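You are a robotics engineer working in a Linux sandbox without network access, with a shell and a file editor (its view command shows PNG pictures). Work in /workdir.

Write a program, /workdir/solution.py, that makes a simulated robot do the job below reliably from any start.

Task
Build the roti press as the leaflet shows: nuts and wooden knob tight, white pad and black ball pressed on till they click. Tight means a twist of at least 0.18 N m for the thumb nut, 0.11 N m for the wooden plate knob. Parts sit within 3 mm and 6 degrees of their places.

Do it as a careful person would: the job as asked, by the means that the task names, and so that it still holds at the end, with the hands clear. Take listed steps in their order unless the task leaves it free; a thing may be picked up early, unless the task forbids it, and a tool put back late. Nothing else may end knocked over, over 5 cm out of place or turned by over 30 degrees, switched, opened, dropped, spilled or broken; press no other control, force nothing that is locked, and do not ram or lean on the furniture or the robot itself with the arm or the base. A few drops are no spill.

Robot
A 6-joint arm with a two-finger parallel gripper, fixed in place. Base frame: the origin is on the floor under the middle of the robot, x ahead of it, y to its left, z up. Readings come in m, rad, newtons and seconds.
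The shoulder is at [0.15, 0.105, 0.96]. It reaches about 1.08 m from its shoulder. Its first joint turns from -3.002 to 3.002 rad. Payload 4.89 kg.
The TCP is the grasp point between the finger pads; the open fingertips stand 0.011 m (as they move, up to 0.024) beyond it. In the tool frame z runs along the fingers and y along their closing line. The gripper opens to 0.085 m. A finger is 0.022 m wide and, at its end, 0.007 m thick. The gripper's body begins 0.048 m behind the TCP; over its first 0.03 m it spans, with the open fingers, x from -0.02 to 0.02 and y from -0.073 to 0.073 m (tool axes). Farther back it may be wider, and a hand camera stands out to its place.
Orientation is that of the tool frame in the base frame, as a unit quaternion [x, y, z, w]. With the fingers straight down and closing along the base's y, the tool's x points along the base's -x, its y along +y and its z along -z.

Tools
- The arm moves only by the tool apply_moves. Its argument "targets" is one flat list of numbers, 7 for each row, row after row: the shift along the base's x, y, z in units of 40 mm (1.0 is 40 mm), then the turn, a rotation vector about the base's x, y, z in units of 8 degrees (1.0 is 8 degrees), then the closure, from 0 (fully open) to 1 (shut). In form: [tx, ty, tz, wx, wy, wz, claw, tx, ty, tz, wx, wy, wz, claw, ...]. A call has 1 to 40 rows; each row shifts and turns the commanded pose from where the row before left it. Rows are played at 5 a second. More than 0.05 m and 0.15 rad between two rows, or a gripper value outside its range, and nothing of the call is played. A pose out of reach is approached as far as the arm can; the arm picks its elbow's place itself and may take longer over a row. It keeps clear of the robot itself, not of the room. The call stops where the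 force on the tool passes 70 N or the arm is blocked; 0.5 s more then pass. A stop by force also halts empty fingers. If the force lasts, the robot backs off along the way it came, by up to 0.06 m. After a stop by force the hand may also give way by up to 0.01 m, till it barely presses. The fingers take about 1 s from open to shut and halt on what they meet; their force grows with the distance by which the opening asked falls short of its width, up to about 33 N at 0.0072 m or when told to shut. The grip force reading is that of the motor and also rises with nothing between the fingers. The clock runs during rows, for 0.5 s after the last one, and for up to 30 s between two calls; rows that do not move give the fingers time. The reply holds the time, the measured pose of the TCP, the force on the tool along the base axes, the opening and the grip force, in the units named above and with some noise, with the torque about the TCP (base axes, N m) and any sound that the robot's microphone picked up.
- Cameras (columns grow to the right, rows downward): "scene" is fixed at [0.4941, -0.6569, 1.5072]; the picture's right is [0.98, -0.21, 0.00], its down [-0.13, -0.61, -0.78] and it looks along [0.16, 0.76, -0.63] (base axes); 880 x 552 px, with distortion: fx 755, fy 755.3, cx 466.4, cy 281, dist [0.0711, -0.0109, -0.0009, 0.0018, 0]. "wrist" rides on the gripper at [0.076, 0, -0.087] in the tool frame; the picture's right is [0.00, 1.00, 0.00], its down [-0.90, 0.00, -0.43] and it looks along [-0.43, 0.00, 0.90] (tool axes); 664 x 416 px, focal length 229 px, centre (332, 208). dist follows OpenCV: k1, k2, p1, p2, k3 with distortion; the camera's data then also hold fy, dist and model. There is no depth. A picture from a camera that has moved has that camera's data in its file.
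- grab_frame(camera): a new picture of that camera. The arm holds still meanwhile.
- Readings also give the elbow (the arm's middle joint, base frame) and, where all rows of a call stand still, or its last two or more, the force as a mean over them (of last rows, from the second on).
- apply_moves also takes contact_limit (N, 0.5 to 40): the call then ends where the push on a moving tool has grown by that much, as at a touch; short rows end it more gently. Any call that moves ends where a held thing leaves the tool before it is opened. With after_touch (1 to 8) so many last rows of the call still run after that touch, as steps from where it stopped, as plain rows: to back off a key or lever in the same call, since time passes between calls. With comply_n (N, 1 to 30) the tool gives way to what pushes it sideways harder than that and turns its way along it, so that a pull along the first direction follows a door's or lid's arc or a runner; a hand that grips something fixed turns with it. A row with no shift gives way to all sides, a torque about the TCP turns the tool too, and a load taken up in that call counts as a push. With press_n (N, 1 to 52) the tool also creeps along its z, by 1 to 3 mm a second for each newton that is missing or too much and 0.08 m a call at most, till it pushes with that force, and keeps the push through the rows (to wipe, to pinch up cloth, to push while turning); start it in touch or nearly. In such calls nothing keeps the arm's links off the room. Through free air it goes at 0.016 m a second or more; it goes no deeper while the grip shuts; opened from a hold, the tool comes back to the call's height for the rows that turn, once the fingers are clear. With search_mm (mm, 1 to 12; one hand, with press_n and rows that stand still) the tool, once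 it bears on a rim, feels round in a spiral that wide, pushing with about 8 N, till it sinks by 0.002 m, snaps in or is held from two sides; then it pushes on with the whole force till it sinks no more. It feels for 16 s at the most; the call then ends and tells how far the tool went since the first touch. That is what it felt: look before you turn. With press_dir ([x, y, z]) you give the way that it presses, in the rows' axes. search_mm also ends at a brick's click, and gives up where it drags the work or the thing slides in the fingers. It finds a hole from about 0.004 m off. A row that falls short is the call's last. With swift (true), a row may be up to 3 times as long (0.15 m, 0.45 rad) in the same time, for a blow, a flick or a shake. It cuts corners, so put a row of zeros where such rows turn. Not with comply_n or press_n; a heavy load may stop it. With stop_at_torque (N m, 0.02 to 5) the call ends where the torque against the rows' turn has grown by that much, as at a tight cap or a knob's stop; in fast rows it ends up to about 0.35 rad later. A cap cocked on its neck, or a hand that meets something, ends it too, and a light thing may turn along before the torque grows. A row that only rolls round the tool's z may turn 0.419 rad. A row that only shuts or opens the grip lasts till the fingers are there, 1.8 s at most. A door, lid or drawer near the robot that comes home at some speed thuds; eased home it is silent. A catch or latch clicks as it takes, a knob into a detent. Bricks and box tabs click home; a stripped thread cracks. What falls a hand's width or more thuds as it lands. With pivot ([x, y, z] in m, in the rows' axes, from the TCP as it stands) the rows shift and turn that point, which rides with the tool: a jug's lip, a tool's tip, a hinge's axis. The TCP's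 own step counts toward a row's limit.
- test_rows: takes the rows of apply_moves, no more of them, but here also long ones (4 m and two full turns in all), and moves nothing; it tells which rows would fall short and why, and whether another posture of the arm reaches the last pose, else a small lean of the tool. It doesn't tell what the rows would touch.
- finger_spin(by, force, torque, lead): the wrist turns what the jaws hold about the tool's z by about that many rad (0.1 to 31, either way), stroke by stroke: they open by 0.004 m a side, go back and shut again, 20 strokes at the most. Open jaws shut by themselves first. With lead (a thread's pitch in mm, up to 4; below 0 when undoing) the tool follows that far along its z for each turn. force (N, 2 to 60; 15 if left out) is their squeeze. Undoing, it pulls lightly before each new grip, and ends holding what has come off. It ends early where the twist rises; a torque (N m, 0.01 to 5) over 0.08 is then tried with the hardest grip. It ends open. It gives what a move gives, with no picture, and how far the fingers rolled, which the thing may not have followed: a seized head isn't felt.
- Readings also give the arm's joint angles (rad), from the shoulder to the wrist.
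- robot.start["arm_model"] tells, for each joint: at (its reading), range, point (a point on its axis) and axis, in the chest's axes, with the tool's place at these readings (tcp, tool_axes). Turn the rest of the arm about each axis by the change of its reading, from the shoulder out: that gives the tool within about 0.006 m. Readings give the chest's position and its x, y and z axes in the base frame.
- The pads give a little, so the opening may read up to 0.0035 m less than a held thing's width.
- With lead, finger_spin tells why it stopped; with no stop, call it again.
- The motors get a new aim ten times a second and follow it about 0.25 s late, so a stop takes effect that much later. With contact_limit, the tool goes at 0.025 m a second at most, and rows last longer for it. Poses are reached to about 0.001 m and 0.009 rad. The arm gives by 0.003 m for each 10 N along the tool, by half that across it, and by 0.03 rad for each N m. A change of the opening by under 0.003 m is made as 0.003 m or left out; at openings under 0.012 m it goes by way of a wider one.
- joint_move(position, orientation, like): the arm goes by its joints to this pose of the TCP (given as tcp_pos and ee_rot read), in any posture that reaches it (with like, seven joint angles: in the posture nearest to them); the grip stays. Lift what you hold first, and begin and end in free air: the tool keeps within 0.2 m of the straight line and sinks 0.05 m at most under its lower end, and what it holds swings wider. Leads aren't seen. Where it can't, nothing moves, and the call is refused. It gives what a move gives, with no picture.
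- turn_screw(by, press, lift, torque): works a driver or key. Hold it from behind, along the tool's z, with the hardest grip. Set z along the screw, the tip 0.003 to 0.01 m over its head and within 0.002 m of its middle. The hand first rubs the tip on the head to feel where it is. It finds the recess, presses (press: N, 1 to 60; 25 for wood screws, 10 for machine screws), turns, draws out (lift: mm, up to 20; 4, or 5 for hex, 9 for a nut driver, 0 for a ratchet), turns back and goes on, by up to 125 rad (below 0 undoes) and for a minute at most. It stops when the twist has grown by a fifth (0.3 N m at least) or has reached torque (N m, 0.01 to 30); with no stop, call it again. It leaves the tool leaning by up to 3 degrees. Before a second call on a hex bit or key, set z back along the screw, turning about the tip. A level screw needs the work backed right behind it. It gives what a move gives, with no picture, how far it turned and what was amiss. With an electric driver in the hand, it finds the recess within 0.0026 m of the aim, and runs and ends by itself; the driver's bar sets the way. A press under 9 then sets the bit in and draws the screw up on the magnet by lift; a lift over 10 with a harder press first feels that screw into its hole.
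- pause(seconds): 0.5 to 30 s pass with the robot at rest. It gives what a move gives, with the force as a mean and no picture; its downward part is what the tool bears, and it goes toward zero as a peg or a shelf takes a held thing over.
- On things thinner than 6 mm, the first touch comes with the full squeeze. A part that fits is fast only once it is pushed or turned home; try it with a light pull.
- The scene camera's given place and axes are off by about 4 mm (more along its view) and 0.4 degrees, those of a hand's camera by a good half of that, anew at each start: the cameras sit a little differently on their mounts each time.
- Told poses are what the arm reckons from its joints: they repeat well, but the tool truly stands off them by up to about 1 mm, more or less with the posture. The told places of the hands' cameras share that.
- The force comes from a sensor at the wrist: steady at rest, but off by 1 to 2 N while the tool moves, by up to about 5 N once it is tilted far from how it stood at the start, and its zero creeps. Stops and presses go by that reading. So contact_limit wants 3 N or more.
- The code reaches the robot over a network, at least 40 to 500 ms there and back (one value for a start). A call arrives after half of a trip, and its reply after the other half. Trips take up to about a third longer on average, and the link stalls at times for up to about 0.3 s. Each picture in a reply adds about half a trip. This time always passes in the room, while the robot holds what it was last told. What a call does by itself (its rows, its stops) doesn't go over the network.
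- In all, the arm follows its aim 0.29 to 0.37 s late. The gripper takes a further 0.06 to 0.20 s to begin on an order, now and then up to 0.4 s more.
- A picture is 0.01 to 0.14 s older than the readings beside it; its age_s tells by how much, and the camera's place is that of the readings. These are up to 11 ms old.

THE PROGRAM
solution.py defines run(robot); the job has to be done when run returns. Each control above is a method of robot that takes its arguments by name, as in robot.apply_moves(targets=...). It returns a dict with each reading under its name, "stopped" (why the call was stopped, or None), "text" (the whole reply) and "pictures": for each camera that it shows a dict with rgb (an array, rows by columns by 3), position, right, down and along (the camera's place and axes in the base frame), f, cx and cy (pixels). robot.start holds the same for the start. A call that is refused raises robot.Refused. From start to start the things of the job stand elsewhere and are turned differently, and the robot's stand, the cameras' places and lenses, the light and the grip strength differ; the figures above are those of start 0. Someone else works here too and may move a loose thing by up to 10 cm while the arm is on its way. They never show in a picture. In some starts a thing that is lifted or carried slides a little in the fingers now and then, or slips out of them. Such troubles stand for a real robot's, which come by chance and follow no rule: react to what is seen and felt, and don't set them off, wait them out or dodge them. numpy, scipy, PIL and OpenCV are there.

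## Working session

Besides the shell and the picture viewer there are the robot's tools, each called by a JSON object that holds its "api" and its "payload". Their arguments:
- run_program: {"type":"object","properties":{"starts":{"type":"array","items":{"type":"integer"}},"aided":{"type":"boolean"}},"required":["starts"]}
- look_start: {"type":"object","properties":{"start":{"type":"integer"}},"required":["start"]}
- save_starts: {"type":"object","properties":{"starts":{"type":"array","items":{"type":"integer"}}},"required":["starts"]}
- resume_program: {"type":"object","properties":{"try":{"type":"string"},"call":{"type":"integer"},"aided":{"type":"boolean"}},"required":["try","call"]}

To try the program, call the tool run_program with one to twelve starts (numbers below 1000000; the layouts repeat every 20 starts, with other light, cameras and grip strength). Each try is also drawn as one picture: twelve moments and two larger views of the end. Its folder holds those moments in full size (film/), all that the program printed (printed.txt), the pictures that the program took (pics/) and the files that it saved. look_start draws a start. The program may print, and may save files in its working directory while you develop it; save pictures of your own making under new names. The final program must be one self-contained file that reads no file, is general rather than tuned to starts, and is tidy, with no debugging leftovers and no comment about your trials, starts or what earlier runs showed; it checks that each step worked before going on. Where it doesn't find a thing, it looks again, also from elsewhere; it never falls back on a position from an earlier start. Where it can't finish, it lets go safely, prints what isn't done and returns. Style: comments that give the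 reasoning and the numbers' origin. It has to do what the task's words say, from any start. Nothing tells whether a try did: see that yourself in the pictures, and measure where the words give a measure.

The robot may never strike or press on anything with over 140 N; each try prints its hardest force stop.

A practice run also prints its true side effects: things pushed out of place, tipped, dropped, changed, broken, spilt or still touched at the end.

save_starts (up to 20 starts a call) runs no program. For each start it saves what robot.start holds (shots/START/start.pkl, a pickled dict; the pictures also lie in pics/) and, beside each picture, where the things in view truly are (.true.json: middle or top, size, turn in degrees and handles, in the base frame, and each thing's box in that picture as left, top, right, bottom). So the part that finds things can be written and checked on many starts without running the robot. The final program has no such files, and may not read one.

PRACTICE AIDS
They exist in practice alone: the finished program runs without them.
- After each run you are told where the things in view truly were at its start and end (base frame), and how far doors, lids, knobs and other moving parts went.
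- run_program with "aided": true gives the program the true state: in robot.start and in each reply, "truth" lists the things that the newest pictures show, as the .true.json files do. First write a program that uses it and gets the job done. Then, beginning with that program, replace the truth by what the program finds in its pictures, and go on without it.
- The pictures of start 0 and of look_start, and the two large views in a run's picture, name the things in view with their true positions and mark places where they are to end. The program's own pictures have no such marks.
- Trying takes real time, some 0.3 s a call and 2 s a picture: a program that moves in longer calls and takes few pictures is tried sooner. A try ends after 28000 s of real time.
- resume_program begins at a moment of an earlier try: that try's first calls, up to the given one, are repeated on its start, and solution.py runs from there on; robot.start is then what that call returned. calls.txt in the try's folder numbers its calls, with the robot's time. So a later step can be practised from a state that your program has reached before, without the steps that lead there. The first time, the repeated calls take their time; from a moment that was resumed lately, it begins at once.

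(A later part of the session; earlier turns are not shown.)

{"api": "run_program", "payload": {"starts": [106,107,108,109,110,111]}}

```text
start 106: the program ran to its end; ended at 1294 s after 493 calls; force stops 0; side effects: none; picture: runs/034_start106/film.png
truly, at the start (base frame, m): roti press base middle [0.529, 0.209, 0.792], turned -40.0 degrees; upper press plate middle [0.242, 0.464, 0.757], turned -132.0 degrees; press lever middle [0.35, 0.435, 0.757], turned 48.0 degrees; low bearing block middle [0.751, 0.105, 0.754], turned -48.0 degrees; bearing cap middle [0.677, 0.019, 0.75], turned 64.0 degrees; low bearing block middle [0.806, 0.049, 0.754], turned -46.0 degrees; bearing cap middle [0.718, -0.038, 0.75], turned -44.0 degrees; tall bearing block middle [0.87, 0.08, 0.768], turned -19.0 degrees; bearing cap middle [0.707, 0.061, 0.75], turned -46.0 degrees; tall bearing block middle [0.954, 0.168, 0.764], turned 23.0 degrees; bearing cap middle [0.762, 0.006, 0.75], turned -48.0 degrees; thumb nut middle [0.774, -0.093, 0.751], turned 135.0 degrees; thumb nut middle [0.817, -0.05, 0.751], turned 135.0 degrees; thumb nut middle [1.021, 0.197, 0.747], turned -97.0 degrees; thumb nut middle [0.908, -0.001, 0.751], turned -179.0 degrees; pressure pad middle [0.619, -0.027, 0.754], turned 135.0 degrees
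truly, at the end (base frame, m): roti press base middle [0.529, 0.209, 0.792], turned -40.0 degrees; upper press plate middle [0.512, 0.221, 0.797], turned -40.0 degrees; press lever middle [0.523, 0.215, 0.826], turned -40.0 degrees; low bearing block middle [0.477, 0.318, 0.782], turned -39.0 degrees; bearing cap middle [0.476, 0.318, 0.799], turned 140.0 degrees; low bearing block middle [0.412, 0.24, 0.782], turned -40.0 degrees; bearing cap middle [0.645, 0.176, 0.827], turned -40.0 degrees; tall bearing block middle [0.645, 0.177, 0.796], turned -40.0 degrees; bearing cap middle [0.412, 0.241, 0.799], turned -39.0 degrees; tall bearing block middle [0.581, 0.1, 0.796], turned -40.0 degrees; bearing cap middle [0.58, 0.1, 0.827], turned -40.0 degrees; thumb nut middle [0.464, 0.328, 0.813], turned 66.0 degrees; thumb nut middle [0.4, 0.252, 0.813], turned 96.0 degrees; thumb nut middle [0.593, 0.09, 0.841], turned -17.0 degrees; thumb nut middle [0.657, 0.167, 0.841], turned -159.0 degrees; pressure pad middle [0.528, 0.208, 0.802], turned 65.0 degrees
trying again: the cap has been moved

start 107: the program ran to its end; ended at 1164 s after 512 calls; force stops 0; side effects: none; picture: runs/034_start107/film.png
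truly, at the start (base frame, m): roti press base middle [0.518, 0.128, 0.792], turned -148.0 degrees; upper press plate middle [0.247, 0.296, 0.757], turned -133.0 degrees; press lever middle [0.354, 0.265, 0.757], turned 47.0 degrees; low bearing block middle [0.751, -0.037, 0.754], turned -48.0 degrees; bearing cap middle [0.663, -0.124, 0.75], turned -42.0 degrees; low bearing block middle [0.806, -0.092, 0.754], turned -46.0 degrees; bearing cap middle [0.718, -0.18, 0.75], turned -44.0 degrees; tall bearing block middle [0.742, 0.077, 0.764], turned 59.0 degrees; bearing cap middle [0.683, -0.061, 0.75], turned -146.0 degrees; tall bearing block middle [0.894, 0.065, 0.764], turned 118.0 degrees; bearing cap middle [0.762, -0.136, 0.75], turned -48.0 degrees; thumb nut middle [0.774, -0.235, 0.751], turned 135.0 degrees; thumb nut middle [0.817, -0.191, 0.751], turned 135.0 degrees; thumb nut middle [0.941, -0.029, 0.747], turned 31.0 degrees; thumb nut middle [0.92, -0.138, 0.751], turned -107.0 degrees; pressure pad middle [0.619, -0.168, 0.754], turned 135.0 degrees
truly, at the end (base frame, m): roti press base middle [0.518, 0.128, 0.792], turned -148.0 degrees; upper press plate middle [0.536, 0.139, 0.797], turned -148.0 degrees; press lever middle [0.525, 0.132, 0.826], turned -149.0 degrees; low bearing block middle [0.638, 0.143, 0.782], turned 31.0 degrees; bearing cap middle [0.638, 0.142, 0.799], turned -149.0 degrees; low bearing block middle [0.585, 0.228, 0.782], turned 31.0 degrees; bearing cap middle [0.585, 0.228, 0.799], turned -148.0 degrees; tall bearing block middle [0.451, 0.028, 0.796], turned 32.0 degrees; tall bearing block middle [0.398, 0.113, 0.796], turned 31.0 degrees; bearing cap middle [0.45, 0.028, 0.827], turned -149.0 degrees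; thumb nut middle [0.651, 0.151, 0.813], turned 142.0 degrees; thumb nut middle [0.599, 0.237, 0.813], turned 174.0 degrees; thumb nut middle [0.436, 0.019, 0.841], turned 38.0 degrees; pressure pad middle [0.518, 0.128, 0.802], turned 137.0 degrees; wooden plate knob middle [0.491, 0.171, 0.807], turned 137.0 degrees; lever ball middle [0.622, 0.191, 0.846], turned 136.0 degrees
trying again: the thumb nut slipped out of the fingers

start 108: the program ran to its end; ended at 1229 s after 498 calls; force stops 0; side effects: none; picture: runs/034_start108/film.png
truly, at the start (base frame, m): roti press base middle [0.636, 0.187, 0.792], turned 151.0 degrees; upper press plate middle [0.301, 0.39, 0.757], turned -133.0 degrees; press lever middle [0.408, 0.357, 0.757], turned 47.0 degrees; low bearing block middle [0.822, 0.034, 0.754], turned -48.0 degrees; bearing cap middle [0.734, -0.054, 0.75], turned -42.0 degrees; low bearing block middle [0.877, -0.021, 0.754], turned -46.0 degrees; bearing cap middle [0.789, -0.109, 0.75], turned -44.0 degrees; tall bearing block middle [1.023, 0.155, 0.764], turned 77.0 degrees; bearing cap middle [0.776, 0.018, 0.75], turned -71.0 degrees; tall bearing block middle [0.921, 0.005, 0.768], turned -20.0 degrees; bearing cap middle [0.833, -0.065, 0.75], turned -48.0 degrees; thumb nut middle [0.844, -0.164, 0.751], turned 135.0 degrees; thumb nut middle [0.888, -0.12, 0.751], turned 135.0 degrees; thumb nut middle [0.932, -0.076, 0.751], turned 135.0 degrees; thumb nut middle [0.966, -0.045, 0.751], turned -42.0 degrees; pressure pad middle [0.69, -0.098, 0.754], turned 135.0 degrees
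truly, at the end (base frame, m): roti press base middle [0.636, 0.187, 0.792], turned 151.0 degrees; upper press plate middle [0.656, 0.176, 0.797], turned 151.0 degrees; press lever middle [0.643, 0.181, 0.826], turned 151.0 degrees; low bearing block middle [0.709, 0.089, 0.782], turned -28.0 degrees; bearing cap middle [0.709, 0.089, 0.799], turned -29.0 degrees; low bearing block middle [0.757, 0.177, 0.782], turned -29.0 degrees; bearing cap middle [0.757, 0.177, 0.799], turned -29.0 degrees; tall bearing block middle [0.565, 0.284, 0.796], turned -29.0 degrees; bearing cap middle [0.564, 0.284, 0.827], turned -29.0 degrees; tall bearing block middle [0.516, 0.195, 0.796], turned -29.0 degrees; thumb nut middle [0.722, 0.082, 0.813], turned 76.0 degrees; thumb nut middle [0.771, 0.169, 0.813], turned 106.0 degrees; thumb nut middle [0.55, 0.291, 0.841], turned -71.0 degrees; pressure pad middle [0.637, 0.187, 0.802], turned 107.0 degrees; wooden plate knob middle [0.661, 0.231, 0.807], turned 78.0 degrees; lever ball middle [0.743, 0.126, 0.846], turned 106.0 degrees

start 109: the program ran to its end; ended at 1184 s after 477 calls; force stops 0; side effects: none; picture: runs/034_start109/film.png
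truly, at the start (base frame, m): roti press base middle [0.414, 0.246, 0.792], turned 147.0 degrees; upper press plate middle [0.16, 0.553, 0.757], turned -137.0 degrees; press lever middle [0.264, 0.513, 0.757], turned 43.0 degrees; low bearing block middle [0.68, 0.175, 0.754], turned -48.0 degrees; bearing cap middle [0.575, 0.103, 0.75], turned 46.0 degrees; low bearing block middle [0.75, 0.112, 0.754], turned -65.0 degrees; bearing cap middle [0.648, 0.033, 0.75], turned -44.0 degrees; tall bearing block middle [0.899, 0.248, 0.764], turned 156.0 degrees; bearing cap middle [0.636, 0.132, 0.75], turned -46.0 degrees; tall bearing block middle [0.851, 0.204, 0.764], turned -73.0 degrees; bearing cap middle [0.692, 0.076, 0.75], turned -48.0 degrees; thumb nut middle [0.703, -0.023, 0.751], turned 135.0 degrees; thumb nut middle [0.747, 0.021, 0.751], turned 135.0 degrees; thumb nut middle [0.802, 0.055, 0.751], turned 82.0 degrees; thumb nut middle [0.834, 0.109, 0.751], turned 135.0 degrees; pressure pad middle [0.549, 0.044, 0.754], turned 135.0 degrees
truly, at the end (base frame, m): roti press base middle [0.414, 0.246, 0.792], turned 147.0 degrees; upper press plate middle [0.432, 0.235, 0.797], turned 147.0 degrees; press lever middle [0.422, 0.241, 0.826], turned 147.0 degrees; low bearing block middle [0.479, 0.144, 0.782], turned -33.0 degrees; bearing cap middle [0.479, 0.145, 0.799], turned 147.0 degrees; low bearing block middle [0.533, 0.229, 0.782], turned -33.0 degrees; bearing cap middle [0.534, 0.228, 0.799], turned -33.0 degrees; tall bearing block middle [0.35, 0.348, 0.796], turned 147.0 degrees; tall bearing block middle [0.295, 0.264, 0.796], turned -32.0 degrees; bearing cap middle [0.35, 0.348, 0.827], turned -33.0 degrees; thumb nut middle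 [0.492, 0.136, 0.813], turned 74.0 degrees; thumb nut middle [0.547, 0.219, 0.813], turned 105.0 degrees; thumb nut middle [0.335, 0.357, 0.841], turned 43.0 degrees; pressure pad middle [0.414, 0.247, 0.802], turned 73.0 degrees; wooden plate knob middle [0.441, 0.289, 0.807], turned 132.0 degrees; lever ball middle [0.517, 0.179, 0.846], turned 132.0 degrees
trying again: the thumb nut has been moved

start 110: the program ran to its end; ended at 1211 s after 487 calls; force stops 0; side effects: none; picture: runs/034_start110/film.png
truly, at the start (base frame, m): roti press base middle [0.405, 0.205, 0.792], turned -163.0 degrees; upper press plate middle [0.139, 0.432, 0.757], turned -132.0 degrees; press lever middle [0.247, 0.401, 0.757], turned 48.0 degrees; low bearing block middle [0.668, 0.053, 0.754], turned -60.0 degrees; bearing cap middle [0.555, -0.008, 0.75], turned -91.0 degrees; low bearing block middle [0.709, -0.004, 0.754], turned 137.0 degrees; bearing cap middle [0.612, -0.074, 0.75], turned -44.0 degrees; tall bearing block middle [0.79, 0.026, 0.768], turned 18.0 degrees; bearing cap middle [0.601, 0.025, 0.75], turned -46.0 degrees; tall bearing block middle [0.778, 0.143, 0.764], turned -14.0 degrees; bearing cap middle [0.656, -0.03, 0.75], turned -48.0 degrees; thumb nut middle [0.668, -0.129, 0.751], turned 135.0 degrees; thumb nut middle [0.711, -0.085, 0.751], turned 135.0 degrees; thumb nut middle [0.628, 0.095, 0.751], turned -161.0 degrees; thumb nut middle [0.791, -0.048, 0.751], turned 107.0 degrees; pressure pad middle [0.513, -0.062, 0.754], turned 135.0 degrees
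truly, at the end (base frame, m): roti press base middle [0.405, 0.205, 0.792], turned -163.0 degrees; upper press plate middle [0.426, 0.213, 0.797], turned -163.0 degrees; press lever middle [0.414, 0.207, 0.826], turned -163.0 degrees; low bearing block middle [0.526, 0.189, 0.782], turned 17.0 degrees; bearing cap middle [0.526, 0.189, 0.799], turned -163.0 degrees; low bearing block middle [0.496, 0.286, 0.782], turned -163.0 degrees; bearing cap middle [0.315, 0.125, 0.827], turned -163.0 degrees; tall bearing block middle [0.315, 0.125, 0.796], turned 17.0 degrees; bearing cap middle [0.496, 0.286, 0.799], turned 17.0 degrees; tall bearing block middle [0.286, 0.221, 0.796], turned 17.0 degrees; bearing cap middle [0.285, 0.221, 0.827], turned 17.0 degrees; thumb nut middle [0.511, 0.29, 0.813], turned 95.0 degrees; thumb nut middle [0.3, 0.121, 0.841], turned 120.0 degrees; thumb nut middle [0.541, 0.195, 0.813], turned -147.0 degrees; thumb nut middle [0.27, 0.216, 0.841], turned 123.0 degrees; pressure pad middle [0.406, 0.207, 0.802], turned 123.0 degrees
trying again: the lever has been moved

start 111: the program ran to its end; ended at 1281 s after 491 calls; force stops 0; side effects: none; picture: runs/034_start111/film.png
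truly, at the start (base frame, m): roti press base middle [0.587, 0.204, 0.792], turned -130.0 degrees; upper press plate middle [0.304, 0.478, 0.757], turned -136.0 degrees; press lever middle [0.41, 0.441, 0.757], turned 44.0 degrees; low bearing block middle [1.038, 0.164, 0.75], turned -69.0 degrees; bearing cap middle [0.699, 0.052, 0.75], turned -42.0 degrees; low bearing block middle [0.793, 0.117, 0.754], turned 128.0 degrees; bearing cap middle [0.754, -0.003, 0.75], turned -44.0 degrees; tall bearing block middle [0.83, 0.184, 0.768], turned -44.0 degrees; bearing cap middle [0.73, 0.091, 0.75], turned 159.0 degrees; tall bearing block middle [0.93, 0.117, 0.768], turned 125.0 degrees; bearing cap middle [0.798, 0.041, 0.75], turned -48.0 degrees; thumb nut middle [0.809, -0.058, 0.751], turned 135.0 degrees; thumb nut middle [0.853, -0.014, 0.751], turned 135.0 degrees; thumb nut middle [0.875, 0.042, 0.751], turned -129.0 degrees; thumb nut middle [0.952, 0.052, 0.751], turned -39.0 degrees; pressure pad middle [0.655, 0.008, 0.754], turned 135.0 degrees
truly, at the end (base frame, m): roti press base middle [0.586, 0.204, 0.792], turned -131.0 degrees; upper press plate middle [0.6, 0.221, 0.797], turned -130.0 degrees; press lever middle [0.593, 0.209, 0.826], turned -131.0 degrees; low bearing block middle [0.619, 0.32, 0.782], turned -130.0 degrees; bearing cap middle [0.696, 0.254, 0.799], turned -131.0 degrees; low bearing block middle [0.696, 0.255, 0.782], turned -130.0 degrees; bearing cap middle [0.62, 0.32, 0.799], turned -130.0 degrees; tall bearing block middle [0.553, 0.087, 0.796], turned 49.0 degrees; bearing cap middle [0.476, 0.152, 0.827], turned 49.0 degrees; tall bearing block middle [0.476, 0.153, 0.796], turned -131.0 degrees; bearing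 cap middle [0.553, 0.087, 0.827], turned -131.0 degrees; thumb nut middle [0.706, 0.267, 0.813], turned 152.0 degrees; thumb nut middle [0.63, 0.332, 0.813], turned 151.0 degrees; thumb nut middle [0.542, 0.075, 0.841], turned -114.0 degrees; thumb nut middle [0.466, 0.14, 0.841], turned 5.0 degrees; pressure pad middle [0.586, 0.204, 0.802], turned 154.0 degrees
```

```bash
cd /workdir; python3 dev/offs.py runs/034_*; ls runs/034_start106/film | tr '\n' ' '; python3 - <<'E'
import glob
from PIL import Image,ImageDraw
runs=sorted(glob.glob('runs/034_*')); W,H=560,351; m=Image.new('RGB',(2*W,3*H))
for i,r in enumerate(runs):
    f=max(glob.glob(r+'/pics/*_wrist.png'),key=lambda f:int(f.split('/')[-1].split('_')[0]))
    im=Image.open(f).convert('RGB').resize((W,H),Image.LANCZOS).point(lambda v:255*(v/255)**0.8)
    ImageDraw.Draw(im).text((4,4),r.split('_')[-1],fill='yellow'); m.paste(im,((i%2)*W,(i//2)*H))
m.save('/workdir/v/m.png')
E
```

```text
034_start106 0.98 plate x+0.1 y-1.3 yaw+0.1 (0.84) lever x-0.0 y+1.1 yaw-0.4 (0.91)
034_start107 0.89 plate x-0.0 y-0.1 yaw+0.0 (0.96) lever x+0.0 y+0.7 yaw-0.2 (0.97)
034_start108 0.89 plate x-0.0 y-0.7 yaw+0.3 (0.89) lever x+0.6 y+1.1 yaw-0.1 (0.93)
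034_start109 0.96 plate x+0.3 y-1.4 yaw-0.2 (0.98) lever x-0.4 y-0.5 yaw-0.2 (0.90)
034_start110 0.90 plate x-1.3 y-1.3 yaw-0.0 (0.84) lever x+0.0 y+1.2 yaw-0.3 (1.00)
034_start111 0.97 plate x-1.5 y-0.7 yaw+0.2 (0.97) lever x+0.0 y+1.6 yaw-0.1 (0.99)
00_0s.png 01_44s.png 02_101s.png 03_133s.png 04_190s.png 05_275s.png 06_438s.png 07_606s.png 08_842s.png 09_986s.png 10_1159s.png 11_1294s.png 
```

View /workdir/v/m.png

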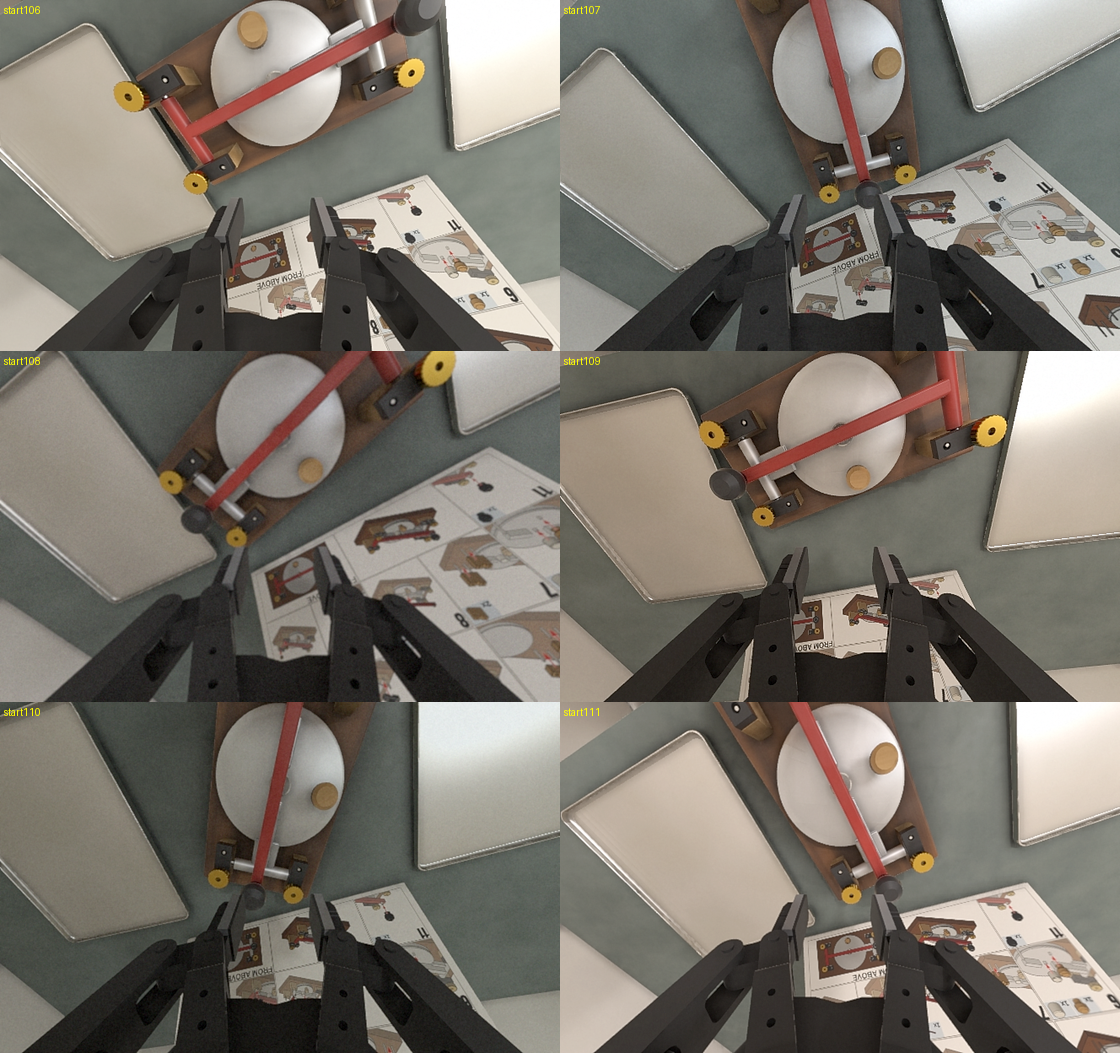

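```bash
cd /workdir && md5sum solution.py dev/final.py && wc -l solution.py && python3 -m py_compile solution.py && echo compiled && grep -nE "open\(|pickle|np\.load|imread|imwrite|truth|\.save\(" solution.py; echo "--- comment scan"; grep -niE "#.*\b(trial|try [0-9]|start [0-9]|run [0-9]|earlier run|debug|todo)" solution.py; ls
```

```text
5adf1e73ec363a0ad400e31a7650d9dd  solution.py
5adf1e73ec363a0ad400e31a7650d9dd  dev/final.py
1876 solution.py
compiled
--- comment scan
__pycache__
dev
pics
runs
shots
solution.py
src
start0
v
```

View /workdir/v/m.png

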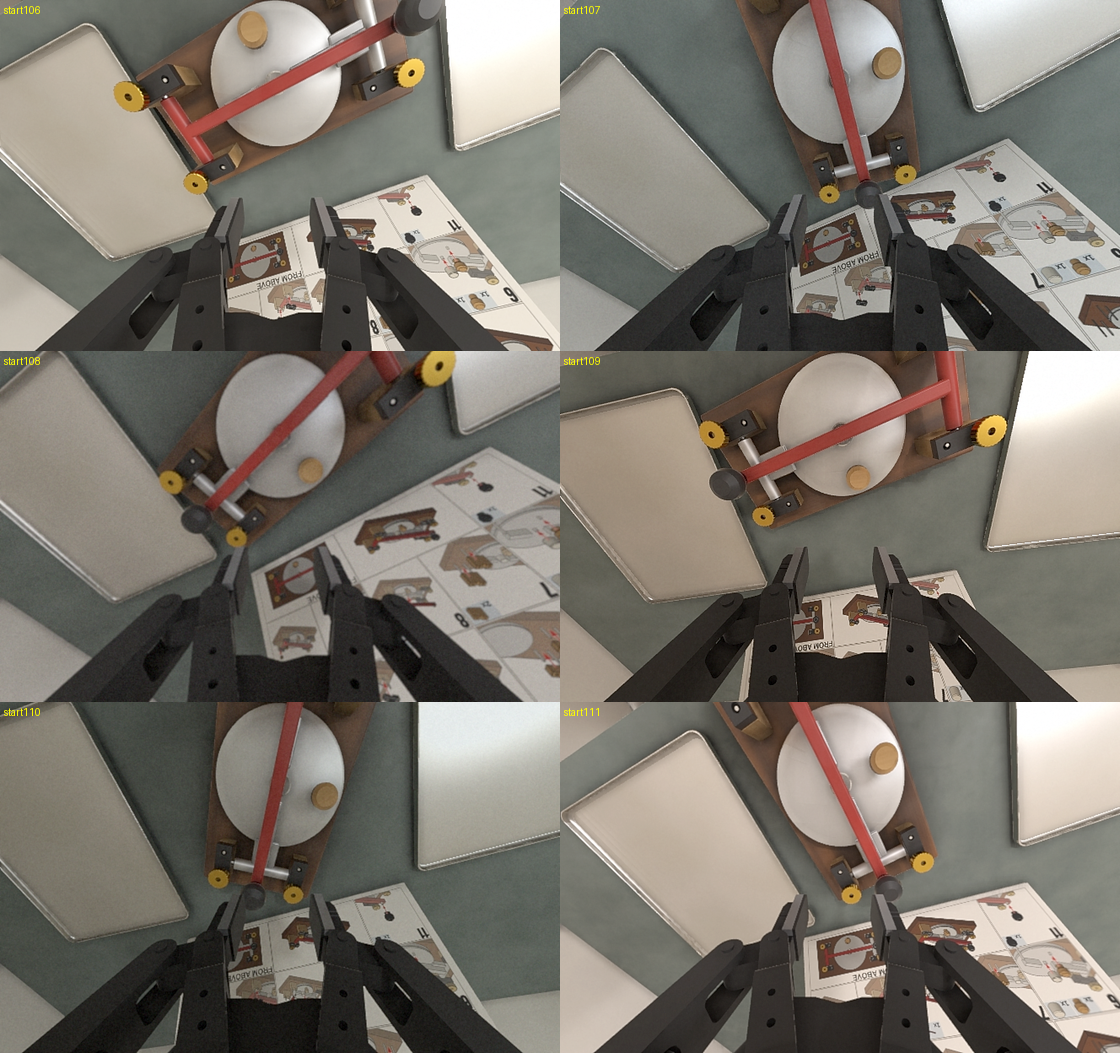

